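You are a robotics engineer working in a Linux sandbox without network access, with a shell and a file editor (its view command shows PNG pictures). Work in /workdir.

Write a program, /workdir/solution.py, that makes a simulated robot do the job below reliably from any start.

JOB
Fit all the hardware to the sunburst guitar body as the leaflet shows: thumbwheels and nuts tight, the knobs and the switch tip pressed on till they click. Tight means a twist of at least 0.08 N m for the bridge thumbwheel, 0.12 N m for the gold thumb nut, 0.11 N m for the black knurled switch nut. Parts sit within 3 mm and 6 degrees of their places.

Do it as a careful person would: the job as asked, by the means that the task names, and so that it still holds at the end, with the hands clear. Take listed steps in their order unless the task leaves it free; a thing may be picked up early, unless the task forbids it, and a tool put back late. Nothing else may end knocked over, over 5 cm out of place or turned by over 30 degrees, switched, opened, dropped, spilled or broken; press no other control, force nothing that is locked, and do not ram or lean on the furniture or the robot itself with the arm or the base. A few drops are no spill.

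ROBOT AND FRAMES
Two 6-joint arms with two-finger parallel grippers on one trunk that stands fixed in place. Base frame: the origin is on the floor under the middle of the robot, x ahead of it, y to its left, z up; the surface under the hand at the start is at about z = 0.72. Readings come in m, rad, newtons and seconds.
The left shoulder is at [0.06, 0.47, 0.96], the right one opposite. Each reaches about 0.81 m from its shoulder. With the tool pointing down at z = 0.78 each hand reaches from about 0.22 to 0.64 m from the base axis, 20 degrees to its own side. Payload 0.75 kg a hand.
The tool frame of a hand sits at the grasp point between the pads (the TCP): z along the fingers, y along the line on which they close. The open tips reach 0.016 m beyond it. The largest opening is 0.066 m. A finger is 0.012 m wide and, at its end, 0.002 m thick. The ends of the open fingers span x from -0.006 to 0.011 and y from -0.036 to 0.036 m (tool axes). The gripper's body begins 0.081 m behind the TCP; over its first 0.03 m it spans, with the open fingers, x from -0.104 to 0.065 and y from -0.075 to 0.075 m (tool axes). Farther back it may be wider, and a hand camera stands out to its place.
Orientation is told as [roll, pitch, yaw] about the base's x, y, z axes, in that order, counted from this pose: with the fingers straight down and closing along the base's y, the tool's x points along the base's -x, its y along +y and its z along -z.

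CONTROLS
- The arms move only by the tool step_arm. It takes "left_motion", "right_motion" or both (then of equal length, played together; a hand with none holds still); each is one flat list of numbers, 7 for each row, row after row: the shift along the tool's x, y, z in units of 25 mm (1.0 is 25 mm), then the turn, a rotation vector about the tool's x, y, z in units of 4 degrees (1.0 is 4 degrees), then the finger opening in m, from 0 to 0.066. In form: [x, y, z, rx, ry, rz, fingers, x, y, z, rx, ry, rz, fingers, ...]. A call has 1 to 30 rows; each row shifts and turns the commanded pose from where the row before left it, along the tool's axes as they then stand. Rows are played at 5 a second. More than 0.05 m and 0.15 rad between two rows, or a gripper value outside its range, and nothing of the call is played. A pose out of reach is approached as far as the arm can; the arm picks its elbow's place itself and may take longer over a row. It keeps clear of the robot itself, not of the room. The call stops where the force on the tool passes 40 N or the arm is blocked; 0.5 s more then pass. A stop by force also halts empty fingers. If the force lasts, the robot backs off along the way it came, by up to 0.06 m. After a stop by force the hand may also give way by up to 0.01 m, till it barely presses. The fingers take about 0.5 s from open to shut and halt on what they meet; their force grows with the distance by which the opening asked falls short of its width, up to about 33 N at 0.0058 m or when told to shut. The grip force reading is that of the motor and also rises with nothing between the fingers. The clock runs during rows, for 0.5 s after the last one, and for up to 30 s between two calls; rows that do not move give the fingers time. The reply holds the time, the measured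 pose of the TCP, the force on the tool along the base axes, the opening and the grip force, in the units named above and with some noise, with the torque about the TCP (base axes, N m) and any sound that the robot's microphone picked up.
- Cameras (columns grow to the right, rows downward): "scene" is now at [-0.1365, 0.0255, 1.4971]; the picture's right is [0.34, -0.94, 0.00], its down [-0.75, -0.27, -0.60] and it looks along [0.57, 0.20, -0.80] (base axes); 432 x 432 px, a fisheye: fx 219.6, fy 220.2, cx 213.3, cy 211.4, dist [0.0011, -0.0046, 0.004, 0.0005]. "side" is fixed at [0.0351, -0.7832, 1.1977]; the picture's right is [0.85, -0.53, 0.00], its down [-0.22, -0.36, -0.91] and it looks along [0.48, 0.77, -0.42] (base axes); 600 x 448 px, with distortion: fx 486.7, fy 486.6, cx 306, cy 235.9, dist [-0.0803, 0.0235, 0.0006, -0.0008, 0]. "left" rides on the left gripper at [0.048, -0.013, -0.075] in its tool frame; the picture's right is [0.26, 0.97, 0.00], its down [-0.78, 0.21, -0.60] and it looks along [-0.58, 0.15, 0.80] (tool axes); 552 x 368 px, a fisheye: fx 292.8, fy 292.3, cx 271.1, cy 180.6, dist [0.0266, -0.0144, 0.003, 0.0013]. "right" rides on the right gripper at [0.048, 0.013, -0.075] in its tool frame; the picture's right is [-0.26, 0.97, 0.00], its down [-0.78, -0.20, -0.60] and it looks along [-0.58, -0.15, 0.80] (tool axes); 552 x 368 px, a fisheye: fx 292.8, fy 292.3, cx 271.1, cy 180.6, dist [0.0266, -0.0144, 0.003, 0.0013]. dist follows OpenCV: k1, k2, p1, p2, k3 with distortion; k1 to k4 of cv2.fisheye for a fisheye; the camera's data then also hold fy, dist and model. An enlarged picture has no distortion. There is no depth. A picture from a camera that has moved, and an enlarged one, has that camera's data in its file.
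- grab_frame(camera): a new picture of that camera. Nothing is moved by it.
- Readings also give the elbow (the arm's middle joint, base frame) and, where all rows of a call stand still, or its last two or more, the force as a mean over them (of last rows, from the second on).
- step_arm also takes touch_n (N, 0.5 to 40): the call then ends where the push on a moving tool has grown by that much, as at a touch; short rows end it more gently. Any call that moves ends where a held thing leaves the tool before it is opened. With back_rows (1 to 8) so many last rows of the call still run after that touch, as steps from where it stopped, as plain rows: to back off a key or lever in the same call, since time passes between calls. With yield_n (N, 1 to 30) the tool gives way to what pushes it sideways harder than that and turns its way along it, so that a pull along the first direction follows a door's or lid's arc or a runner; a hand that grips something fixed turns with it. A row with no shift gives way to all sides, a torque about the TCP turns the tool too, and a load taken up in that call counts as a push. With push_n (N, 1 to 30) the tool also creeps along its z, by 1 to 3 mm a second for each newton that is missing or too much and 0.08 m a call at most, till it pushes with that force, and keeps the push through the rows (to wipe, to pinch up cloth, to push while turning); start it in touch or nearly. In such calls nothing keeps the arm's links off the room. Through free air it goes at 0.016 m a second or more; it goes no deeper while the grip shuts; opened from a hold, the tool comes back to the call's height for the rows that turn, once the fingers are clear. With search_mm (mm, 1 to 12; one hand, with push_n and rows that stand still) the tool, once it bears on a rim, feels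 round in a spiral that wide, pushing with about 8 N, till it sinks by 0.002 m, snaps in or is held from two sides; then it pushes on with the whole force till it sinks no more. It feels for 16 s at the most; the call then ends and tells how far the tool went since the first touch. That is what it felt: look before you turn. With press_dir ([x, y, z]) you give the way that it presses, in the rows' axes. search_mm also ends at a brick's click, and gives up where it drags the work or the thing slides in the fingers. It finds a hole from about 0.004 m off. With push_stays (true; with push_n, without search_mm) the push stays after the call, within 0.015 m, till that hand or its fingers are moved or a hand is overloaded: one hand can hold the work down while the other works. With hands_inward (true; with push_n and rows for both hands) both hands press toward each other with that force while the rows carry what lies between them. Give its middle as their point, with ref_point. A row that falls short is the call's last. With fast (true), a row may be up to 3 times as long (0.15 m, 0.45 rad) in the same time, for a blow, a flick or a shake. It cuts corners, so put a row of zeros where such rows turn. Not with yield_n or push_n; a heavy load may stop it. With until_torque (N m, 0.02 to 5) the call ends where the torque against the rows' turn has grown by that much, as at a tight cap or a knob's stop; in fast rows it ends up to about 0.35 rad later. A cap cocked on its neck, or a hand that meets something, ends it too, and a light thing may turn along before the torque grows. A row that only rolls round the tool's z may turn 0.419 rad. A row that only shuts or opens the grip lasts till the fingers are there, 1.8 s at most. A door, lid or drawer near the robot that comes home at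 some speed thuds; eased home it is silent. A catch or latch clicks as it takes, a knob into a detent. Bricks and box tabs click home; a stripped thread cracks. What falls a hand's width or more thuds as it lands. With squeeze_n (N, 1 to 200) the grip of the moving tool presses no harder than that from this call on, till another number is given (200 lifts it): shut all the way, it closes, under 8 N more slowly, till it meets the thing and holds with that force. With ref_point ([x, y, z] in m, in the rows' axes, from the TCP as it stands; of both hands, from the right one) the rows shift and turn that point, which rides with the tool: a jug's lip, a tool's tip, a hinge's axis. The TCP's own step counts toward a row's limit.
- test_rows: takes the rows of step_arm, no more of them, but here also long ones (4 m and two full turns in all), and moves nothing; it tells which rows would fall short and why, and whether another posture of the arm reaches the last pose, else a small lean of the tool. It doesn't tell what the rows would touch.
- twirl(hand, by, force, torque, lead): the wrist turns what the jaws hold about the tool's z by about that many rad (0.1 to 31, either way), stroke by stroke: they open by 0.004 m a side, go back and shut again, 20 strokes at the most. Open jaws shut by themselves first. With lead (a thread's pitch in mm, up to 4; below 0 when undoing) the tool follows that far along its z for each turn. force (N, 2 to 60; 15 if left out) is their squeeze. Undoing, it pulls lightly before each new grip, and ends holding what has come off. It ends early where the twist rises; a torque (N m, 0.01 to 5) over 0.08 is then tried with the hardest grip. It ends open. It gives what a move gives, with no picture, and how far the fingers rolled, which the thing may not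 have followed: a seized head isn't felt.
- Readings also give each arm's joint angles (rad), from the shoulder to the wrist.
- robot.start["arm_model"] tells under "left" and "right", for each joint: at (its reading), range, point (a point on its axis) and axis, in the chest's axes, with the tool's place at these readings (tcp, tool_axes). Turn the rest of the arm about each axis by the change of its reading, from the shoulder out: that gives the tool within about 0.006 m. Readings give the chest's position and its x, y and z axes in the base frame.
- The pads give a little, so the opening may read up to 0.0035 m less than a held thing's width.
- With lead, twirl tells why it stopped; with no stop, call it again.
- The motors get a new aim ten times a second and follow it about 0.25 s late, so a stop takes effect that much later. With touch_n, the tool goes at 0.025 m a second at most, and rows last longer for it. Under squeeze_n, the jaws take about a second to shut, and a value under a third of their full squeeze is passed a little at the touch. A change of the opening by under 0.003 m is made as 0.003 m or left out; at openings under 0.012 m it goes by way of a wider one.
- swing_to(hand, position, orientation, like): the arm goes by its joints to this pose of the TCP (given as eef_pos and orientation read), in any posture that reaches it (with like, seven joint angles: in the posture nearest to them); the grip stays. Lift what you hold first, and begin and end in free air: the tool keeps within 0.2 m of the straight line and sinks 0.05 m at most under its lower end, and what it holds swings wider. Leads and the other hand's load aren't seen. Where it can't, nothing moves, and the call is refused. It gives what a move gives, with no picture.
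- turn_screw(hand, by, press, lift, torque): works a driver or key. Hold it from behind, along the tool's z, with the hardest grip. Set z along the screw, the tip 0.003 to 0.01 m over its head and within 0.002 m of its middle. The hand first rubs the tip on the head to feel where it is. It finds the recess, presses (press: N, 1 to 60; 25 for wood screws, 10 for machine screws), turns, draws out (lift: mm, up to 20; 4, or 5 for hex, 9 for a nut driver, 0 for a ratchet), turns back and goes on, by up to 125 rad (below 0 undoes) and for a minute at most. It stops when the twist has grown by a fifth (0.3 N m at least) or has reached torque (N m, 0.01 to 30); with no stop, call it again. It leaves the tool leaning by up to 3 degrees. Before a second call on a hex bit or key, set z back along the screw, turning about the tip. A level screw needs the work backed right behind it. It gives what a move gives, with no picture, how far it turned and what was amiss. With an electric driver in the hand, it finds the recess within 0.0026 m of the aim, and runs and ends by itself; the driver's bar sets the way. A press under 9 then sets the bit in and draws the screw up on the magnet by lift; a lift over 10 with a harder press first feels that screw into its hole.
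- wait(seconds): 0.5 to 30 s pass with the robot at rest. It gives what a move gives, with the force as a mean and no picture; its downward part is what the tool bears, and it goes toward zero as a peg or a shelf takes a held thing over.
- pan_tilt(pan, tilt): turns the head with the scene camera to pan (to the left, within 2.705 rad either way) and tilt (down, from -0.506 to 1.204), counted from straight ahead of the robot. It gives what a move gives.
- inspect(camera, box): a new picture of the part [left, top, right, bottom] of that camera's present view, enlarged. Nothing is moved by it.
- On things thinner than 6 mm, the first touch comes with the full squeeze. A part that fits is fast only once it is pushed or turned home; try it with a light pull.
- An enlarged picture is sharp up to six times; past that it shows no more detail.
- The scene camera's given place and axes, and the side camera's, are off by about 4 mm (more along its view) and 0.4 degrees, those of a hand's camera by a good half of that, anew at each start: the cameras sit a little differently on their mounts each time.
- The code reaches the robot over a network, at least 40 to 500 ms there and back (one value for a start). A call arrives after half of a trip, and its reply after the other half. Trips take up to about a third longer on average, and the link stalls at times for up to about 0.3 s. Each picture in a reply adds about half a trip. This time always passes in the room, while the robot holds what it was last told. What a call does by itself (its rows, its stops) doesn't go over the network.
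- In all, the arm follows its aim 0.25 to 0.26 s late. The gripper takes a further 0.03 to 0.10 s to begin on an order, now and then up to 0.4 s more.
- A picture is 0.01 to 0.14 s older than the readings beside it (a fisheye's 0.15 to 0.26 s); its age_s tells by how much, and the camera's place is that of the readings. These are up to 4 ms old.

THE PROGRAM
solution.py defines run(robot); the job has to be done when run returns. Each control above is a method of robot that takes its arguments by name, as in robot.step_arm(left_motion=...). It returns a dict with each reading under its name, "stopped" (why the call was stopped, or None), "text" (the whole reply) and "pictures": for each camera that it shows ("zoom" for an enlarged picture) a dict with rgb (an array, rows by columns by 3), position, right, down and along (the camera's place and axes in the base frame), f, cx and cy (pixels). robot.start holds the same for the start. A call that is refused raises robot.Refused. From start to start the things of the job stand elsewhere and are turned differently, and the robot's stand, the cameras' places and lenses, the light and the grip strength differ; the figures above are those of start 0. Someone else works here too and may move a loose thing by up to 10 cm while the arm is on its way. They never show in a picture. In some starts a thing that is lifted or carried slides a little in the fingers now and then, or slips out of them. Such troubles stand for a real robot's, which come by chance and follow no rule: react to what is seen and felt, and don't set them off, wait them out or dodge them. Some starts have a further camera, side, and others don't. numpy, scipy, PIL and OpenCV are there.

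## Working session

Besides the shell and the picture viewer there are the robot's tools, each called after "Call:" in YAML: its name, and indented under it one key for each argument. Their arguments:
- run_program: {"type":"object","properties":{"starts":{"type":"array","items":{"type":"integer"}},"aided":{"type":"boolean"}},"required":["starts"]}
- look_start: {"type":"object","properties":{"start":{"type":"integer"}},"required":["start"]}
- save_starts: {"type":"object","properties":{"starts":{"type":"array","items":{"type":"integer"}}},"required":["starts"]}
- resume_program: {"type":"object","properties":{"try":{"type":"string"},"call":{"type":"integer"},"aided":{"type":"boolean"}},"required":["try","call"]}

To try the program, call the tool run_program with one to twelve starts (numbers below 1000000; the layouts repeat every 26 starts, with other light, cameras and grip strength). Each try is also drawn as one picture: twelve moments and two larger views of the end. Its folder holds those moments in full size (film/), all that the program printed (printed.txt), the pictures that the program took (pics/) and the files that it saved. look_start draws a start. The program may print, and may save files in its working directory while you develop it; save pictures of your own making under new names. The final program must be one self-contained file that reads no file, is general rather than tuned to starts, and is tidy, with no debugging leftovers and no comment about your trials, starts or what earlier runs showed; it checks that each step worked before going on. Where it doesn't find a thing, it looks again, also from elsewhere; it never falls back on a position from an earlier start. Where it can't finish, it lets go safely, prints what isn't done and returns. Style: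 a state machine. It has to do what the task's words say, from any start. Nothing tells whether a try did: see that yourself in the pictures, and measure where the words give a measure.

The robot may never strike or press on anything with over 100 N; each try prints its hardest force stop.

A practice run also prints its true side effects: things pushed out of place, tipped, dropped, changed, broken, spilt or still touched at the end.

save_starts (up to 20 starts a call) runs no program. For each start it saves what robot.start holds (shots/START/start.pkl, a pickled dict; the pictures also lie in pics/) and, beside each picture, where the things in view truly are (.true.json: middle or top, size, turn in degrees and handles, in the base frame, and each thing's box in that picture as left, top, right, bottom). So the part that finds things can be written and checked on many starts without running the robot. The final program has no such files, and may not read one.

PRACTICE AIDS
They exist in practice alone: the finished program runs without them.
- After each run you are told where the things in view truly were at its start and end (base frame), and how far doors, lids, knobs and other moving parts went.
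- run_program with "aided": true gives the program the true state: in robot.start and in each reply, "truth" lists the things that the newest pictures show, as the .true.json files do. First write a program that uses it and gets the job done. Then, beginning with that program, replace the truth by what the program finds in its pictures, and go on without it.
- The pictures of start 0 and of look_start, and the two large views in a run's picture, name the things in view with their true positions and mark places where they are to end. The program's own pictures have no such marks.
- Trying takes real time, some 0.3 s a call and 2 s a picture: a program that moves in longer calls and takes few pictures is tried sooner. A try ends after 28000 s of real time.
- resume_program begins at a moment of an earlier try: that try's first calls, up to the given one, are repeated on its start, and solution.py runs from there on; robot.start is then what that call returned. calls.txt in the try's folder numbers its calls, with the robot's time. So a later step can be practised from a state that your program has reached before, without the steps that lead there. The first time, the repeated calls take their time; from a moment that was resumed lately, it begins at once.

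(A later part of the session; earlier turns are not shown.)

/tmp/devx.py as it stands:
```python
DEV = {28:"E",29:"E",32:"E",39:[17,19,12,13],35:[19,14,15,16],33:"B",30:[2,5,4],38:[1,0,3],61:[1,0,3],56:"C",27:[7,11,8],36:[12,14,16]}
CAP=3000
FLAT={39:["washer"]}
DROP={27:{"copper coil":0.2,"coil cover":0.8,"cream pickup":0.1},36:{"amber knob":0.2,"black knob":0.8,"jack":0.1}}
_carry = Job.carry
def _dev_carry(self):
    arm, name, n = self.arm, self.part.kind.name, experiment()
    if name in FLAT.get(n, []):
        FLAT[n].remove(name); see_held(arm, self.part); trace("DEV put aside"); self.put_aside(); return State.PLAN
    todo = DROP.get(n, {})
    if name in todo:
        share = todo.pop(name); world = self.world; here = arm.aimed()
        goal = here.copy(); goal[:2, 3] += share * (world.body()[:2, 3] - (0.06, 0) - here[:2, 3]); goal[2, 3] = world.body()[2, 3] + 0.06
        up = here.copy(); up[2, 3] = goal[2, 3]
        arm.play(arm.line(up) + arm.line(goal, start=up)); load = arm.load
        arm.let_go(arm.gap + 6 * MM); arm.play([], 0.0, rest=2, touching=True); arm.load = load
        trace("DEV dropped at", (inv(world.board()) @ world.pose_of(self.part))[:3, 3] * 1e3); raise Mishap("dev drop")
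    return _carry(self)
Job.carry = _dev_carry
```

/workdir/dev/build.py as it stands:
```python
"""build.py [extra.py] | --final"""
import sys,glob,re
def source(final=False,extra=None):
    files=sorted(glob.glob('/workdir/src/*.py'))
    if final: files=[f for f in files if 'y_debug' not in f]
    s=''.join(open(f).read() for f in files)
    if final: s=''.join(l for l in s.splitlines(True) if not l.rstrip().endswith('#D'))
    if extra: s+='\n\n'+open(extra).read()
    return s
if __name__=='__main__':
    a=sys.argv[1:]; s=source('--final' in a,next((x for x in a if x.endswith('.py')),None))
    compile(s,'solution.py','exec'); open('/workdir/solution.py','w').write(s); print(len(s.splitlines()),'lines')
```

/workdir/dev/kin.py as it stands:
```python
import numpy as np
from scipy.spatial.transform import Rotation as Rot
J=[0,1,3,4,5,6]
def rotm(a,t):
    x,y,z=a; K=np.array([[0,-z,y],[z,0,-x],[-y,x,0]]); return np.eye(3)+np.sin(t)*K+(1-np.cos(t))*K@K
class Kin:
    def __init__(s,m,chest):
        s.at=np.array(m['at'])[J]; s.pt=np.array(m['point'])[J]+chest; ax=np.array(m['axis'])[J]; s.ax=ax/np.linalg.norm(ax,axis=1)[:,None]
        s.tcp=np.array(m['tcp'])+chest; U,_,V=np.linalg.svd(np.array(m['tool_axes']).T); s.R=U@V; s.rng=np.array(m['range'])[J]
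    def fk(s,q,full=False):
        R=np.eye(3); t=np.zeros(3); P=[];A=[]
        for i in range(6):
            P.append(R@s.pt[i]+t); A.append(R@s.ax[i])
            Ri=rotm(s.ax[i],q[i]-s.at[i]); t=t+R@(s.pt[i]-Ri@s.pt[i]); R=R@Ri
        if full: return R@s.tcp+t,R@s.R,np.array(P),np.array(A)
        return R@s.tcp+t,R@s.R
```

```bash
cd /workdir/dev; python3 lag.py | cut -c1-190 | head -90
```

```text
start 5.1 dq [ 0  0  0  0  0  0] lag [  0  13 -21  -8   0  -4] err [-4.6  2.0  0.6] [-6.4  5.3  0.3]
down 6.2 dq [   0   60   49    0 -124   -2] lag [ 1 10  3 -8 -2 -5] err [ 0.4 -1.8  5.8] [ 2.0 -1.7  2.3]
wait 8.9 dq [ 2  0  2  0 -2  0] lag [ 0  8  2 -6 -3 -6] err [ 0.1 -1.6  5.1] [ 0.5  0.3  1.8]
wait 14.6 dq [ 0  1  2  0 -2  0] lag [ 1  7  0 -7 -2 -3] err [-0.3 -1.0  3.5] [ 0.0  0.1  1.6]
rad 15.5 dq [ 0  6  0  0  2  0] lag [  0   8 -13  -6   4  -4] err [-2.6  0.4  0.6] [-6.9  6.6  0.3]
rad 16.4 dq [  0  12 -19   0   9   0] lag [ 0  4 -6 -6 -1 -4] err [-2.0  0.1  0.4] [-6.8  6.5 -0.9]
rad 17.3 dq [  0   5 -11   0   3   0] lag [ 0  5 -8 -6  2 -5] err [-1.9 -0.1  0.3] [-7.4  6.4  0.0]
rad 18.2 dq [  0  12 -23   0  11   0] lag [ 0  0  0 -6 -4 -4] err [-1.2 -0.6  0.2] [-7.2  5.8 -0.1]
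rad 19.1 dq [  0   6 -10   0   5   0] lag [-1  3 -6 -6  0 -5] err [-2.0 -0.2 -0.0] [-7.2  6.3  0.1]
rad 20.0 dq [  0   5 -11   0   5   0] lag [ 0  5 -9 -6  1 -4] err [-2.2  0.4  0.1] [-6.7  5.8  0.1]
rad 20.9 dq [ 0  0  0  0  0  0] lag [ 0 -2  4 -6 -3 -4] err [-0.4 -1.0  0.1] [ 0.2 -0.6  0.9]
rad 21.8 dq [ 0  0  4  0 -5  0] lag [  0 -10  15  -6  -6  -5] err [ 0.8 -2.3 -1.0] [ 3.8 -2.6  0.6]
rad 22.7 dq [ 0  0 14  0 -5  0] lag [  0 -17  16  -6  -8  -5] err [ 0.1 -1.8 -4.6] [ 6.4 -4.5  0.5]
rad 23.6 dq [ 0  0 17  0 -9  0] lag [  1 -24  13  -7  -5  -3] err [-0.8 -0.7 -9.2] [ 8.0 -6.3 -0.3]
rad 24.5 dq [ 0 -5 18  0 -7  0] lag [  0 -25   8  -6  -3  -4] err [ -1.7  -0.2 -11.0] [ 8.0 -7.1 -1.1]
rad 25.4 dq [ 0 -7 12  0 -7  0] lag [  0 -27   9  -6  -3  -4] err [ -1.5  -0.3 -11.3] [ 8.3 -7.1 -3.2]
rad 26.4 dq [ 0 -7 10  0 -4  0] lag [  0 -27  13  -6  -6  -4] err [ -1.1  -0.5 -10.3] [ 8.7 -7.4 -1.3]
rad 27.3 dq [ 0 -9 16  0 -7  0] lag [  0 -25   7  -6  -3  -4] err [ -1.8  -0.3 -10.7] [ 8.6 -6.4 -1.9]
rad 28.2 dq [ 0 -7 14 -2 -6  0] lag [  0 -26  10  -6  -4  -4] err [ -1.5  -0.4 -10.7] [ 8.0 -6.6 -1.4]
rad 29.1 dq [ 0  0  0  0  1  0] lag [  0 -18  -5  -6   1  -4] err [ -3.4   1.0 -10.5] [-2.1  1.6 -3.0]
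rad 30.0 dq [ 0  0 -7  0  2  0] lag [  0 -11 -10  -5   3  -4] err [-3.6  1.3 -8.3] [-3.3  2.2 -2.2]
rad 30.9 dq [  0   0 -10   0   7   0] lag [  0  -3 -14  -6   6  -4] err [-3.6  1.1 -5.5] [-4.5  2.9 -1.6]
tan 31.8 dq [ 0  0 -4  0  2 -2] lag [ -4  -3 -12  -6   4  -6] err [-4.5 -0.6 -4.8] [-5.0  3.1 -1.1]
tan 32.6 dq [-5  0 -3  0  1 -3] lag [-3 -3 -7 -6  1 -7] err [-3.4 -0.6 -3.6] [-5.4  4.3 -1.4]
tan 33.5 dq [-4  0 -2  0  2 -4] lag [-3 -3 -4 -6 -2 -7] err [-3.2 -0.9 -2.9] [-6.0  4.7 -0.9]
tan 34.4 dq [-5  0  0  0  0 -5] lag [-3 -3 -6 -6  0 -7] err [-3.1 -0.8 -2.9] [-2.4  1.8 -1.2]
tan 35.4 dq [-1  0  0  0  0 -4] lag [-4 -3 -4 -6 -1 -6] err [-3.4 -1.4 -2.9] [-2.3  1.0 -0.1]
tan 36.2 dq [-6  0 -2  0  0 -3] lag [-3 -3 -4 -6 -1 -5] err [-3.2 -1.2 -2.7] [-4.4  2.4 -1.0]
tan 37.1 dq [ 0  0  0  0  0 -2] lag [ 1 -3 -4 -6 -1 -1] err [-1.8  0.6 -2.7] [-1.8  1.6 -0.7]
tan 38.0 dq [ 4  0  0  0  0  2] lag [ 1 -3 -3 -5 -2  0] err [-1.5  0.8 -2.6] [-4.3  2.4 -0.3]
tan 39.0 dq [ 5  0  0  0  0  5] lag [ 1 -4 -2 -5 -3 -1] err [-1.5  0.6 -2.6] [-1.5  0.6 -0.5]
tan 39.8 dq [ 2  0  0  0  0  4] lag [ 2 -3 -3 -4 -1  0] err [-1.0  0.8 -2.4] [-3.3  2.4 -1.0]
tan 40.8 dq [ 3  0 -2  0  0  3] lag [ 2 -4 -1 -4 -1  0] err [-0.8  0.7 -2.4] [-2.5  1.7  0.2]
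tan 41.7 dq [ 5  0  0  0  0  4] lag [ 1 -4 -2 -4 -1 -1] err [-1.1  0.4 -2.4] [-1.6  1.2 -0.1]
tan 42.5 dq [ 4  0  0  0  0  3] lag [ 1 -4 -1 -4 -2 -1] err [-1.2  0.3 -2.2] [-1.8  2.0  0.2]
tan 43.4 dq [ 5  0  0  0  0  5] lag [ 0 -4  0 -5 -2  1] err [-1.3 -0.2 -2.1] [-2.0  1.8  1.0]
tan 44.4 dq [ 4  0  0  0  0  4] lag [ 0 -4  0 -4 -2 -1] err [-1.1  0.1 -2.2] [-4.4  4.9  0.5]
tan 45.2 dq [ 0  0  0  0  0  0] lag [-3 -5  1 -4 -3 -5] err [-2.2 -1.5 -2.1] [-3.3  2.0 -0.1]
tan 46.2 dq [-4  0 -1  0  0  0] lag [-5 -4  0 -6 -2 -7] err [-2.9 -2.1 -2.1] [-4.4  2.9 -1.0]
tan 47.1 dq [-3  0  0  0  0 -4] lag [-5 -4  1 -5 -3 -7] err [-2.7 -2.2 -2.1] [ 0.5 -0.4  0.3]
z 48.0 dq [ 0  0  0  0  2 -1] lag [-4 -6 -3 -6  3 -6] err [-2.7 -1.9 -4.0] [-1.9  1.9 -1.5]
z 48.9 dq [ 0  0  0  0  3  0] lag [-4 -9 -4 -6  3 -6] err [-3.3 -1.6 -5.8] [-1.0  0.6 -0.1]
z 49.8 dq [ 0  0  0  0  6  0] lag [ -3 -12  -6  -7   3  -5] err [-3.9 -0.7 -7.8] [-1.4 -0.4 -1.1]
z 50.7 dq [ 0  0 -2  0  5  0] lag [ -4 -15  -7  -6   1  -6] err [-4.6 -0.3 -9.5] [-3.1  2.5 -2.5]
z 51.6 dq [ 0  0 -7  0  9  0] lag [ -4 -16  -4  -6  -1  -6] err [-4.2 -0.5 -9.2] [-2.7  2.7 -2.6]
z 52.5 dq [ 0  0  0  0  5  0] lag [ -3 -18  -6  -7   0  -6] err [ -4.7  -0.1 -10.8] [-2.1  1.9 -3.6]
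z 53.5 dq [ 0  0 -2  0 -2  0] lag [ -4 -15  -3  -6  -4  -7] err [-4.6 -0.3 -8.6] [-0.1  0.0 -0.6]
z 54.4 dq [ 0  0  0  0 -3  0] lag [ -4 -14   2  -6  -7  -6] err [-3.7 -1.1 -6.4] [-0.7  0.7 -0.5]
z 55.3 dq [ 0 -2  0  0 -7  0] lag [ -4 -10   3  -5  -4  -7] err [-2.7 -1.7 -4.4] [ 1.8 -1.5  0.7]
z 56.2 dq [ 0  0  2  0 -7  0] lag [-4 -8  4 -4 -3 -7] err [-1.9 -2.2 -2.7] [ 4.2 -3.2  0.3]
z 57.1 dq [ 0  0  0  0 -2  0] lag [-4 -4  4 -6 -2 -6] err [-1.6 -2.5 -0.8] [ 0.8 -1.1  0.7]
z 58.0 dq [ 0  0  0  0 -5  0] lag [-4 -2  8 -5 -3 -6] err [-0.6 -3.2  1.1] [ 2.0 -1.9  1.2]
z 58.9 dq [ 0  0  2  0 -6  0] lag [-4  0 10 -4 -4 -7] err [-0.1 -3.6  2.7] [ 2.2 -2.2  0.9]
z 59.8 dq [ 0  2  3  0 -7  0] lag [-3  3  6 -6 -2 -5] err [-0.2 -3.4  3.6] [ 1.4 -2.3  1.8]
z 60.7 dq [ 0  0  2  0 -3  0] lag [-3  5  9 -6 -4 -5] err [ 0.2 -3.8  5.1] [ 1.3 -1.0  2.2]
z 61.7 dq [-2  0  0  0  0 -2] lag [-3  2  5 -6  2 -5] err [ 0.3 -3.4  2.8] [ 1.3 -1.7  1.5]
z 62.5 dq [ 0  0  0  0  3  0] lag [-3 -1  4 -4  3 -6] err [-0.2 -3.0  0.6] [-0.1  0.4  1.3]
z 63.4 dq [ 0  0  0  0  7  0] lag [-3 -2  0 -6  1 -3] err [-1.5 -1.9 -1.3] [-2.0  2.4  0.0]
yaw 64.3 dq [ 0  0  0  0  4  0] lag [-3 -3  1 -4 -2  0] err [-2.0 -1.6 -1.2] [-3.1  2.9 -0.1]
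yaw 65.2 dq [ 0  0  0  0  3  2] lag [-3 -5  4 -6 -7  4] err [-2.2 -1.5 -1.5] [-3.5  2.4 -0.5]
yaw 66.2 dq [ 0  0  0  0  0  0] lag [-3 -5  4 -6 -7  9] err [-2.2 -1.5 -1.4] [-3.5  3.4 -0.3]
yaw 67.1 dq [-2  0  0  5 -3  8] lag [ -1  -4   3 -10  -2   6] err [-1.5 -1.9 -1.4] [ 2.3 -3.1  0.9]
yaw 68.0 dq [ 0  0  0  0  2  0] lag [ -1  -4   2 -11  -3   1] err [-1.9 -1.6 -1.4] [-4.0  2.7 -0.3]
yaw 68.9 dq [ 0  0 -2  0  0  0] lag [ -1  -4   2 -11  -4  -4] err [-1.8 -1.6 -1.4] [-4.0  2.3  0.6]
yaw 69.8 dq [ 0  2  0 -3  0 -3] lag [-1 -4  3 -7 -5 -7] err [-1.4 -1.0 -1.2] [-1.9  2.0 -0.6]
yaw 70.7 dq [ 0  0  0  0  1 -5] lag [-1 -4  2 -7 -5 -5] err [-1.5 -0.9 -1.2] [-5.5  3.1 -0.6]
yaw 71.6 dq [ 0  0  0  0  4 -7] lag [ -1  -5   5  -7 -10  -4] err [-1.9 -0.6 -1.1] [-4.9  3.7 -0.7]
yaw 72.5 dq [  0   0  -2   5  -2 -11] lag [  0  -6   6 -11 -10   2] err [-1.9 -1.2 -1.1] [-0.7  0.4  0.2]
0 left  -0.8(1.6)   0.8(1.6) |   0.6(3.3) -14.3(9.4) |   8.0(4.3)  -4.5(6.7) | -10.3(3.7)  -7.1(4.8) |  -2.2(4.5)  -3.0(4.2) |   5.2(4.2)  -1.4(2.1)
0 right   2.4(1.1)   0.8(1.7) |   1.4(2.6) -20.9(7.7) |   3.1(4.9)  -3.0(5.7) |  -6.2(3.1)  -7.3(6.6) |  -3.4(4.7)   0.7(3.5) |   6.7(4.9)  -1.0(3.7)
1 left   3.0(2.8)   1.9(2.1) |   3.6(2.0) -13.3(8.0) |   8.8(3.2)  -3.7(2.0) |  -8.6(5.2)  -9.8(5.9) |   0.5(2.4)  -7.7(4.3) |   8.3(5.8)   0.6(2.7)
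1 right   0.1(1.4)  -2.3(1.4) |   9.1(2.5) -16.3(8.4) |   5.7(3.4)  -9.6(2.8) |  -4.2(3.3)  -3.9(5.2) |   3.7(4.5)  -2.7(3.0) |   7.9(2.5)  -3.4(2.3)
2 left   0.4(1.3)  -0.2(2.7) |   9.9(3.0) -16.0(5.6) |   5.4(5.5) -10.7(4.9) |  -4.5(6.7)  -6.6(6.2) |   6.9(4.5)   1.5(3.9) |   3.3(3.8)   0.9(5.4)
2 right   1.8(2.6)   1.3(3.1) |   3.8(1.2)  -6.9(6.7) |   1.8(7.9)  -8.2(1.9) |  -2.7(6.7)  -4.8(5.0) |   5.2(3.3)   1.9(3.6) |   2.4(5.2)   1.1(2.3)
10 left  -0.9(2.1)  -4.2(1.8) |   5.2(3.3) -14.8(5.0) |   7.6(7.0)  -6.2(3.8) |   2.3(7.9)  -1.8(3.4) |  -1.0(2.6)  -1.6(4.4) |   1.6(4.0)  -1.1(5.7)
10 right   2.3(4.9)   1.5(1.6) |   6.8(2.5) -13.7(7.4) |   4.3(2.2)  -5.2(4.9) |  -5.4(7.5) -13.7(3.3) |   2.0(5.9)  -2.7(4.9) |  11.8(5.1)   1.8(5.8)
```

```bash
cd /workdir; wc -l src/*.py; ls dev; ls runs | tail -15; cat dev/lg.sh; cat dev/go.sh
```

```text
    16 src/a_head.py
   134 src/b_geometry.py
   184 src/c_shape.py
   297 src/d_models.py
   266 src/e_vision.py
   259 src/f_world.py
   153 src/g_arm.py
   236 src/h_find.py
    71 src/i_survey.py
   261 src/j_plan.py
   231 src/k_handle.py
   304 src/l_job.py
    82 src/y_debug.py
  2494 total
ba0.py
base0.py
build.py
cam.py
det.py
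dete.py
exp.py
exp2.py
go.sh
hits.py
hooks.py
kfit.py
kin.py
lag.py
lg.sh
lib.py
mk.sh
mont.py
mstat.py
plan.py
sel.pkl
shapefit.py
sub.py
v.py
v0.py
018_start6
018_start7
018_start8
019_start27
019_start28
019_start29
019_start30
019_start32
019_start33
019_start35
019_start36
019_start38
019_start39
019_start56
019_start61
#!/bin/bash
# lg.sh run [pattern]
grep -a "${2:-^STATE\|^STATUS\|^PLAN\|^WAY\|^STROKE\|^CHECK\|^MISHAP\|^HELD\|^LYING\|^STOCK\|^BODY\|heard}" /workdir/runs/$1/log.txt | sed 's/  */ /g' | cut -c1-${W:-170}
#!/bin/bash
# go.sh 'DEV dict' [extra code file]
cd /workdir; echo "DEV = $1" > /tmp/devx.py; [ -n "$2" ] && cat $2 >> /tmp/devx.py; python3 dev/build.py /tmp/devx.py; python3 -m pyflakes solution.py 2>/dev/null | head
```

```bash
cd /workdir; cat src/a_head.py src/b_geometry.py src/g_arm.py
```

```text
"""Fits the hardware to the sunburst guitar body, in the order of the leaflet."""
import enum
import functools
import math

import cv2
import numpy as np

cv2.setNumThreads(1)
MM = 0.001
DEG = math.pi / 180
UP = np.array([0.0, 0.0, 1.0])


class Mishap(Exception):
    """Something did not go as planned."""


# ---------------------------------------------------------------- geometry

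def unit(v):
    return v / (np.linalg.norm(v, axis=-1, keepdims=True) + 1e-12)


def dot(a, b):
    return (a * b).sum(-1)


def wrap(angle, period=2 * math.pi):
    return (angle + period / 2) % period - period / 2


def rot(vector):
    return cv2.Rodrigues(np.array(vector, float))[0]


def rot_y(angle):
    c, s = math.cos(angle), math.sin(angle)
    return np.array([[c, 0, s], [0, 1, 0], [-s, 0, c]])


def rot_z(angle):
    c, s = math.cos(angle), math.sin(angle)
    return np.array([[c, -s, 0], [s, c, 0], [0, 0, 1]])


def rotvec(R):
    v = np.array([R[2, 1] - R[1, 2], R[0, 2] - R[2, 0], R[1, 0] - R[0, 1]]) / 2
    s, c = math.sqrt(v @ v), (R[0, 0] + R[1, 1] + R[2, 2] - 1) / 2
    if c < -0.9:
        return cv2.Rodrigues(np.ascontiguousarray(R[:3, :3]))[0].ravel()
    return v * math.atan2(s, c) / s if s > 1e-12 else v


def pose(R=None, p=None):
    T = np.eye(4)
    if R is not None:
        T[:3, :3] = R
    if p is not None:
        T[:3, 3] = p
    return T


def shift(x=0.0, y=0.0, z=0.0):
    return pose(p=(x, y, z))


def raised(T, height):
    return shift(z=height) @ T


def turned_about(T, point, vector):
    return pose(rot(vector), point) @ shift(*-point) @ T


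def inv(T):
    return pose(T[:3, :3].T, -T[:3, 3] @ T[:3, :3])


def carry(T, points):
    return points @ T[:3, :3].T + T[:3, 3]


def nudge(x):
    """The pose for a shift and a rotation vector."""
    return pose(rot(x[3:]), x[:3])


def apart(a, b):
    """Shift and rotation vector from pose a to pose b, in the frame they are given in."""
    return np.r_[b[:3, 3] - a[:3, 3], rotvec(b[:3, :3] @ a[:3, :3].T)]


def between(a, b, share):
    d = apart(a, b) * share
    return pose(rot(d[3:]) @ a[:3, :3], a[:3, 3] + d[:3])


def heading(T):
    return math.atan2(T[1, 0] - T[0, 1], T[0, 0] + T[1, 1])


def lean(T):
    return math.acos(min(1.0, max(-1.0, T[2, 2])))


def spread(shifts, turns):
    """A covariance from the standard deviations of three shifts (mm) and three turns (degrees)."""
    return np.diag(np.r_[np.ones(3) * shifts * MM, np.ones(3) * turns * DEG] ** 2)


class Chain:
    """Closed-form kinematics of one arm: waist, shoulder, elbow and a three-axis wrist."""

    def __init__(self, model, chest):
        joints = [0, 1, 3, 4, 5, 6]
        points = np.array(model["point"])[joints] + chest
        self.shoulder = points[1]
        self.upper = np.linalg.norm(points[2] - points[1])
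        self.fore = np.linalg.norm(points[4] - points[2])
        self.hand = np.linalg.norm(np.array(model["tcp"]) + chest - points[4])
        self.kink = math.atan2(0.05955, 0.3)
        self.range = np.array(model["range"])[joints]

    def forward(self, q):
        waist, a, b = rot_z(q[0]), q[1] + self.kink, q[1] + q[2]
        wrist = waist @ (self.upper * math.sin(a) + self.fore * math.sin(b), 0,
                         self.upper * math.cos(a) + self.fore * math.cos(b))
        R = waist @ rot_y(b) @ rot_z(q[3]) @ rot_y(q[4]) @ rot_z(q[5])
        return pose(R, self.shoulder + wrist + self.hand * R[:, 2])

    def wrist(self, T):
        """The wrist as seen from the shoulder, for one pose of the tool or many."""
        return T[..., :3, 3] - self.hand * T[..., :3, 2] - self.shoulder

    def stretch(self, T):
        return np.linalg.norm(self.wrist(T), axis=-1)

    def inverse(self, T):
        """Joint angles for one pose of the tool or many; beyond its reach the arm is stretched."""
        x, y, z = np.moveaxis(self.wrist(T), -1, 0)
        out, waist = np.hypot(x, y), np.arctan2(y, x)
        cosine = (out * out + z * z - self.upper ** 2 - self.fore ** 2) / (2 * self.upper * self.fore)
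        bend = np.arccos(np.clip(cosine, -1, 0.9999))
        a = np.arctan2(out, z) - np.arctan2(self.fore * np.sin(bend), self.upper + self.fore * np.cos(bend))
        c, s, cw, sw = (turn(angle)[..., None] for angle in (a + bend, waist) for turn in (np.cos, np.sin))
        level, across = cw * T[..., 0, :3] + sw * T[..., 1, :3], cw * T[..., 1, :3] - sw * T[..., 0, :3]
        under, along = c * level - s * T[..., 2, :3], s * level + c * T[..., 2, :3]
        return np.stack([waist, a - self.kink, bend + self.kink, np.arctan2(across[..., 2], under[..., 2]),
                         np.arccos(np.clip(along[..., 2], -1, 1)), np.arctan2(along[..., 1], -along[..., 0])], -1)


# ---------------------------------------------------------------- arms

SIDES = ("left", "right")
DOWN = np.diag([-1.0, 1.0, -1.0])
OPEN = 0.066
JOINT_STIFFNESS = np.array([43, 265, 227, 10.4, 37, 10.4])


def tool_reading(reply, side):
    roll, pitch, yaw = reply[side + "_orientation"]
    return pose(rot_z(yaw) @ rot_y(pitch) @ rot((roll, 0, 0)) @ DOWN, reply[side + "_eef_pos"])


def hand_pose(point, bearing, tilt=0.0):
    """The tool at a point, its camera looking along a bearing, its fingers leaning that way by tilt."""
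    return pose(rot_z(bearing) @ rot_y(-tilt) @ DOWN, point)


class Arm:
    """One arm. Its joints trail their command within a friction band, which the rows make up for.

    aim holds the joint angles that the present command gives in free air; lag is the command's lead on them.
    """

    def __init__(self, robot, world, side):
        self.robot, self.world, self.side, self.chain = robot, world, side, world.chain[side]
        self.joints = self.aim = self.chain.inverse(tool_reading(robot.start, side))
        self.lag, self.opening, self.load, self.heard = np.zeros(6), OPEN, None, ""
        self.note(robot.start)

    def note(self, reply):
        joints = self.chain.inverse(tool_reading(reply, self.side))
        self.world.moved(self.side, joints - self.joints)
        self.joints = self.world.joints[self.side] = joints
        self.gap = reply[self.side + "_finger_gap"]
        self.heard += "".join(line for line in reply["text"].splitlines() if line.startswith("heard"))
        self.force = np.array(reply[self.side + "_contact_force"])
        self.moment = np.array(reply[self.side + "_moment"])  #D

    def tool(self):
        return self.world.tool(self.side, self.joints)

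    def aimed(self):
        return self.world.tool(self.side, self.aim)

    def joints_for(self, T):
        return self.chain.inverse(T) - self.world.offsets(self.side)

    def bearing(self, point):
        return math.atan2(point[1] - self.chain.shoulder[1], point[0] - self.chain.shoulder[0])

    def pushing(self, joints, force):
        """The aim at which fingertips that are held fast at some joint angles push straight down with a force."""
        height = lambda q: carry(self.chain.forward(q), np.array([3, 0, 14]) * MM)[2]
        levers = np.array([height(joints + step) - height(joints) for step in np.eye(6) * 1e-4]) / 1e-4
        return joints - force * levers / JOINT_STIFFNESS

    def rows(self, path):
        """Rows that lead the joints through a path, each joint pressed to the edge of its friction band."""
        rows, command = [], self.chain.forward(self.aim + self.lag)
        for goal in path:
            stretch, change = self.chain.stretch(command), goal - self.aim
            band = np.array([2.3, 2 + 21 * stretch, 10 - 11 * stretch, 2.2, 2.4, 2.2]) * 1e-3
            if change.any():
                self.lag = np.clip(self.lag + band * change * abs(change) / 0.6e-3 ** 2, -band, band)
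            self.aim, ahead = goal, self.chain.forward(goal + self.lag)
            step, command = inv(command) @ ahead, ahead
            rows += [*(step[:3, 3] / 0.025), *(rotvec(step) / (4 * DEG)), self.opening]
        return [round(float(value), 5) for value in rows]

    def play(self, path, opening=None, rest=0, touching=False, **options):
        """Runs a path of joint angles; tells whether it was ended by the torque that the options name.

        Unless the hand ends touching something, what it missed the path by is taken as the command's error.
        """
        self.opening = self.opening if opening is None else min(opening, OPEN)
        path, before = list(path) + [path[-1] if len(path) else self.aim] * rest, self.aim
        for first in range(0, len(path), 30):
            state = self.aim, self.lag
            try:
                reply = self.robot.step_arm(**{self.side + "_motion": self.rows(path[first:first + 30])}, **options)
            except self.robot.Refused as refusal:
                self.aim, self.lag = state
                raise Mishap(str(refusal)) from refusal
            self.note(reply)
            note_play(self, reply, len(path), touching, options)  #D
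            if reply["stopped"]:
                self.aim, self.lag = self.joints, np.zeros(6)
                if "until_torque" in options and "torque" in reply["stopped"]:
                    return True
                raise Mishap(reply["stopped"])
        if not touching:
            miss = np.linalg.norm(self.tool()[:3, 3] - self.aimed()[:3, 3])
            short = abs(self.aim - before).max() < 0.08 and miss < 2 * MM
            self.aim = self.aim + (0.6 if short else 1.0) * (self.joints - self.aim)
        if self.load and not self.holds():
            raise Mishap("the part has left the fingers")
        return False

    def holds(self):
        return self.load and self.gap > self.load - 4.5 * MM

    def close_on(self, width, least=None):
        """Shuts the fingers, and checks that they hold something of about that width."""
        self.play([], 0.0, rest=2, touching=True)
        if not (least or width) - 4.5 * MM < self.gap < width + 2.5 * MM:
            raise Mishap("the fingers closed on %.0f mm, not on %.0f mm" % (self.gap / MM, width / MM))
        self.load = least or width

    def let_go(self, opening):
        self.load = None
        self.play([], opening, rest=1, touching=True)

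    @staticmethod
    def shares(a, b, pace):
        """How far along a move each row gets; the last rows are shorter."""
        d = apart(a, b)
        count = max(np.linalg.norm(d[:3]) / pace, np.linalg.norm(d[3:]) / min(0.11, 4 * pace), 1)
        steps = np.ones(math.ceil(count))
        if count > 1.5:
            steps = np.r_[0.5, steps[1:], 0.5, 0.2]
        return np.cumsum(steps) / steps.sum()

    def line(self, goal, pace=0.03, start=None):
        """Joint angles along a straight move of the true tool."""
        start = self.aimed() if start is None else start
        return [self.joints_for(between(start, goal, share)) for share in self.shares(start, goal, pace)]

    def sweep(self, goal, start=None):
        """Joint angles along a move by the joints that neither sinks nor swings out far ahead."""
        start = self.aimed() if start is None else start
        a, b = self.chain.inverse(start), self.chain.inverse(goal)
        fine = [self.chain.forward(a + (b - a) * share) for share in np.linspace(0, 1, 9)]
        steps = np.array([apart(p, q) for p, q in zip(fine, fine[1:])])
        count = 8 * max(np.linalg.norm(steps[:, :3], axis=1).max() / 0.034, np.linalg.norm(steps[:, 3:], axis=1).max() / 0.115)
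        path = []
        for share in self.shares(shift(), shift(count * 0.03), 0.03):
            T = self.chain.forward(a + (b - a) * share)
            T[2, 3] = max(T[2, 3], start[2, 3] + share * (goal[2, 3] - start[2, 3]))
            T[0, 3] = np.clip(T[0, 3], min(start[0, 3], goal[0, 3]), max(start[0, 3], goal[0, 3], 0.5))
            path.append(self.joints_for(T))
        return path

    def go(self, goal, pace=0.03, **options):
        return self.play(self.line(goal, pace), **options)

    def picture(self, box=None):
        reply = self.robot.grab_frame(camera=self.side) if box is None else self.robot.inspect(camera=self.side, box=box)
        view = self.world.view(next(iter(reply["pictures"].values())), self.side, self.gap)
        keep_picture(view, self.world)  #D
        return view
```

```bash
cd /workdir; cat src/k_handle.py
```

```text
# ---------------------------------------------------------------- handling

CLEARANCE, HARDEST_PUSH = 0.042, 30
HELD = (spread(0.08, 0.15), spread(np.array([1.5, 0.4, 1.5]), np.array([1.5, 5, 1.5])),
        spread(np.array([4, 0.6, 4]), np.array([3, 14, 3])))
SEATED = (spread(0.1, 0.1), spread(np.array([0.7, 0.7, 3]), 2), spread(4, 8))


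def travel(arm, goal, opening=None):
    """Goes to a pose by way of a height at which the hand and its load clear everything."""
    world, here = arm.world, arm.aimed()
    way = apart(here, goal)
    if np.linalg.norm(way[:2]) > 0.02 or np.linalg.norm(way[3:]) > 0.25:
        points = np.vstack([finger_points(60), HAND_CORNERS] + [
            carry(part.local, part.kind.corners) for part in world.parts if part.parent == arm.side])
        up, over = (raised(T, max(0.0, world.body()[2, 3] + CLEARANCE - carry(T, points)[:, 2].min())) for T in (here, goal))
        path = arm.line(up) if up[2, 3] > here[2, 3] + 2 * MM else []
        arm.play(path + arm.sweep(raised(over, 8 * MM), up), opening)
    arm.go(goal, 0.02, opening=opening, rest=1)


def rise(arm):
    arm.go(raised(arm.tool(), HOVER), 0.012, rest=1)


def look(arm, points=None, jumps=()):
    """Takes a picture, enlarged round the points if there are any, and updates the world from it."""
    world = arm.world
    box = None if points is None else zoom_box(world, arm.side, arm.tool() @ world.lens(arm.side), points, 110, 1.25)
    return world.take_in(arm.picture(box), jumps)


def around(world, part, *points):
    """The corners of a part, and some room round further points."""
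    return np.vstack([carry(world.pose_of(part), part.kind.corners)] + [ball(point, 0.02) for point in points])


def vantage(arm, point, distance, bearing):
    """A pose from which a hand's camera sees a point between the fingers: steeply, and about along a bearing."""
    lens = arm.world.mount[arm.side][:3, 3]
    back = shift(*-(lens + distance * unit(np.array([-0.36, -lens[1] / 0.091, 1]))))
    turns, tilts = np.mgrid[-180:180:15, -17:44:12].reshape(2, -1)
    poses = np.array([hand_pose(point, bearing + turn * DEG, tilt * DEG) for turn, tilt in zip(turns, tilts)]) @ back
    costs = 0.3 * posture_costs(arm, poses) + ((tilts + 17) / 20) ** 2 + (turns / 70) ** 2
    room = Room(arm.world, point)
    return next((poses[i] for i in np.argsort(costs) if costs[i] + room.cost(arm, poses[i], OPEN) < BLOCKED), None)


def take_tile(arm, T, point):
    """Goes to a pose and takes an enlarged picture round a point, to search for parts in."""
    world = arm.world
    travel(arm, T, OPEN)
    look(arm)
    view = arm.picture(zoom_box(world, arm.side, arm.tool() @ world.lens(arm.side), [point], 240))
    trace("TAG", view.number, "tile", point * 1e3)  #D
    world.take_in(view)
    return Tile(world, view)


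def aligned(kind, T, like):
    """The pose T of a part, spun about its axis as near to another pose as its symmetry allows."""
    turn = heading(inv(T) @ like)
    return T @ pose(rot_z(turn if kind.round else math.pi * round(turn / math.pi)))


def see_lying(arm, part):
    """Looks closely at a loose part; tells whether it lies about where it did."""
    world, T = arm.world, arm.world.pose_of(part)
    level = abs(part.kind.leans - lean(T)).min() < 5 * DEG
    jumps = [at_rest(T, sideways, turn) + spread(0.3, 0.2 if level else 3) for sideways, turn in ((0.1, 0.1), (3, 5), (9, 18))]
    seen = look(arm, around(world, part, carry(T, part.kind.middle)), jumps)
    trace("LYING", part.kind.name, part.parent, seen, part.quality, apart(T, world.pose_of(part)) * 1e3)  #D
    return seen and part.quality > (0.42 if part.parent == "board" else 0.3)


def see_held(arm, part, *points):
    """Looks at a held part, and gives its height above the body."""
    world = arm.world
    if not look(arm, around(world, part, *points), HELD):
        raise Mishap("the part is not seen in the fingers")
    note_status(world, part)  #D
    return (inv(world.body()) @ world.pose_of(part))[2, 3]


def close_in(arm, part, goal):
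    """Lowers the open fingers round a part, to the pose that goal() gives, looking on the way."""
    for height in (8 * MM, 0, 0, 0):
        arm.go(raised(goal(), height), 0.008, rest=1)
        look(arm, around(arm.world, part), SEATED[:2])
        miss = apart(goal(), arm.tool())[:3]
        trace("grasp miss", miss * 1e3)  #D
        if np.linalg.norm(miss) < 1.6 * MM and abs(miss[2]) < 1.0 * MM:
            return
    if np.linalg.norm(miss) > 2.5 * MM:
        raise Mishap("the fingers do not get round the part")


def take_hold(arm, part, grasp):
    """Shuts the fingers on a part, which squares it to their faces, and follows it in the hand from then on."""
    world, kind, tool = arm.world, part.kind, grasp.tool
    if kind.height < 3 * MM:
        arm.go(raised(arm.aimed(), -2.5 * MM), 0.0015, rest=1, touching=True)
    miss = apart(np.eye(4), inv(arm.tool()) @ aligned(kind, world.pose_of(part), arm.tool() @ inv(tool)) @ tool)
    arm.close_on(grasp.width, min(grasp.width, kind.grip_width))
    if grasp.skew:
        skews = np.linspace(0, grasp.skew, 12)
        tool = pose(rot_z(np.interp(arm.gap + MM, skewed_width(kind, skews), skews) - grasp.skew)) @ tool
    part.parent, part.local = arm.side, nudge(miss * (1, 0, 1, 0, 1, 0)) @ inv(tool)
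    world.track(part, spread(np.array([0.8, 0.5, 0.8]), np.array([1.5, 2.5, 8 if grasp.skew else 1.5])))


def set_down(arm, part, parent, hold):
    """Sets a held part down in the pose of a hold, and lets go."""
    world = arm.world

    def goal(height):
        T = world.frame(parent) @ hold.pose @ inv(part.local)
        tips = carry(T, finger_points(round(hold.gap / MM)))
        return raised(T, max(height, (world.support(tips) - tips[:, 2]).max()))

    travel(arm, goal(HOVER))
    look(arm)
    arm.go(goal(7 * MM), 0.01, rest=1)
    look(arm, None, HELD)
    arm.go(goal(0.0), 0.004, rest=1, touching=True)
    part.parent, part.local, world.tracked = parent, hold.pose, None
    arm.let_go(hold.gap)
    rise(arm)


def wiggle(arm, start, radius, depth):
    """Joint angles that circle ever wider round a pose of the tool, come back to the middle and sink."""
    shares = np.linspace(0, 1, 12)[1:]
    radii = radius * np.minimum(1, 0.35 + 1.7 * shares)
    circle = [shift(r * math.cos(14.3 * s), r * math.sin(14.3 * s), -MM * s) for r, s in zip(radii, shares)]
    return [arm.joints_for(T @ start) for T in circle + [shift(z=-z) for z in np.linspace(MM, depth, 3)]]


def insert(arm, part, step, turn):
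    """Feeds a held part onto its seat and slides it down as far as it goes without force."""
    world = arm.world
    goal = lambda z: world.body() @ step.place(z, turn) @ inv(part.local)
    height = lambda: see_held(arm, part, carry(world.body(), step.place(max(step.final, 0))[:3, 3]))
    aside = world.body()[:3, 1] * -math.copysign(step.aside, goal(0)[:3, 0] @ world.body()[:3, 1])
    travel(arm, shift(*aside) @ goal(step.entry + 20 * MM))
    if not look(arm):
        raise Mishap("the body is not seen")
    height()
    arm.go(goal(step.entry + 7 * MM), 0.008, rest=1)
    height()
    for attempt in range(6):
        arm.go(goal(step.entry + 2.5 * MM), 0.003, rest=1)
        height()
        if step.shallow:
            arm.go(goal(step.release - MM), 0.0015, rest=1, touching=True)
            if height() < step.entry + MM and step.offset(inv(world.body()) @ world.pose_of(part)) < (0.8 + 0.1 * attempt) * MM:
                return
        else:
            touch = goal(step.entry - 1.5 * MM)
            arm.play(arm.line(touch, 0.0015) + wiggle(arm, touch, 1.6 * MM, (3 + 0.6 * attempt) * MM), rest=1, touching=True)
            if height() < step.entry - 1.7 * MM:
                break
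    else:
        raise Mishap("the part does not find its seat")
    for z in ((step.entry + step.release) / 2 - 2 * MM, step.release - 0.5 * MM, step.release - 2 * MM):
        arm.go(goal(z), 0.003, rest=1, touching=True)
        if height() < step.release + MM:
            break


def press(arm):
    """Pushes the gripped part down ever harder until it clicks, then eases off; tells whether it did click."""
    clicked, start = lambda: "snap" in arm.heard or "click" in arm.heard, arm.joints
    for force in range(3, HARDEST_PUSH + 1, 3):
        if not clicked():
            arm.play([arm.pushing(start, force - 1.5), arm.pushing(start, force)], rest=1, touching=True)
    arm.play(np.linspace(arm.aim, arm.joints, 6)[1:], touching=True)
    return clicked()


def arc(arm, step, tool, bearings, heights, pace=8 * DEG):
    """Joint angles that take a grasp round a seat's axis, between two bearings and two heights."""
    rows = max(1, math.ceil(abs(bearings[1] - bearings[0]) / pace))
    return [arm.joints_for(arm.world.body() @ step.place(z, bearing) @ tool)
            for bearing, z in np.linspace(*np.array([bearings, heights]).T, rows + 1)[1:]]


def stroke(arm, step, tool, bearings, z):
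    """Turns the gripped part from one bearing toward the other; gives the angle turned and whether it went stiff."""
    lead = step.pitch * (bearings[1] - bearings[0]) / (2 * math.pi)
    stiff = arm.play(arc(arm, step, tool, bearings, (z, max(z + lead, step.final - MM))), touching=True, until_torque=step.twist)
    T, middle = inv(arm.world.body()) @ arm.tool() @ inv(tool), sum(bearings) / 2
    return bearings[0] - middle - wrap(heading(T) - middle), stiff or step.offset(T) > 3 * MM


def see_seated(arm, part, step, jumps):
    """Looks at the body, then closely at a part on its seat; tells whether the part is seen."""
    world = arm.world
    look(arm)
    world.track(part, spread(np.array([0.3, 0.3, 1.5]), 0.7))
    return look(arm, around(world, part, carry(world.body(), step.place(max(step.final, 0))[:3, 3])), jumps)


def screw_down(arm, part, step, hold):
    """Turns a gripped nut, stroke by stroke, until it stays stiff or comes down no farther; tells whether it is home."""
    world, tool, (first, last) = arm.world, hold.grasp.tool, hold.bearings
    upright = tool[2, 2] < -0.98
    z = mark = part.local[2, 3]
    stops = idle = unseen = 0
    while True:
        span = min(first - last, (48 if stops else 150 if z < step.final + 1.2 * MM else 360) * DEG)
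        turned, stiff = stroke(arm, step, tool, (first, first - span), z - (0.3 if idle < 4 else 2) * MM)
        stops = (stops + 1 if turned < 35 * DEG else 1) if stiff else 0
        idle, unseen = idle + turned + 0.2, unseen + turned
        z = max(z - step.pitch * turned / (2 * math.pi), step.final)
        arm.let_go(hold.gap)
        back = arc(arm, step, tool, (first - turned, first), (z + 0.3 * MM,) * 2, (18 if upright else 8) * DEG)
        arm.play(back, rest=1, fast=bool(upright))
        if stiff or unseen > 2.4:
            part.local, unseen = step.place(z), 0
            world.loosen("body", (0.3 * MM, 0.3 * MM, 0.1 * DEG))
            see_seated(arm, part, step, SEATED[:1])
            z = part.local[2, 3]
            mark, idle = (z, 0) if z < mark - 0.4 * MM else (mark, idle)
        trace("STROKE turned", turned / DEG, "stiff", stiff, "z %.2f" % (z / MM), (part.local[:2, 3] - step.at) * 1e3, "idle", idle, "q", part.quality)  #D
        if stops >= 3 or idle > 14:
            return z < step.final + 2.2 * MM
        arm.go(world.body() @ step.place(z, first) @ tool, 0.003)
        arm.close_on(hold.grasp.width)
```

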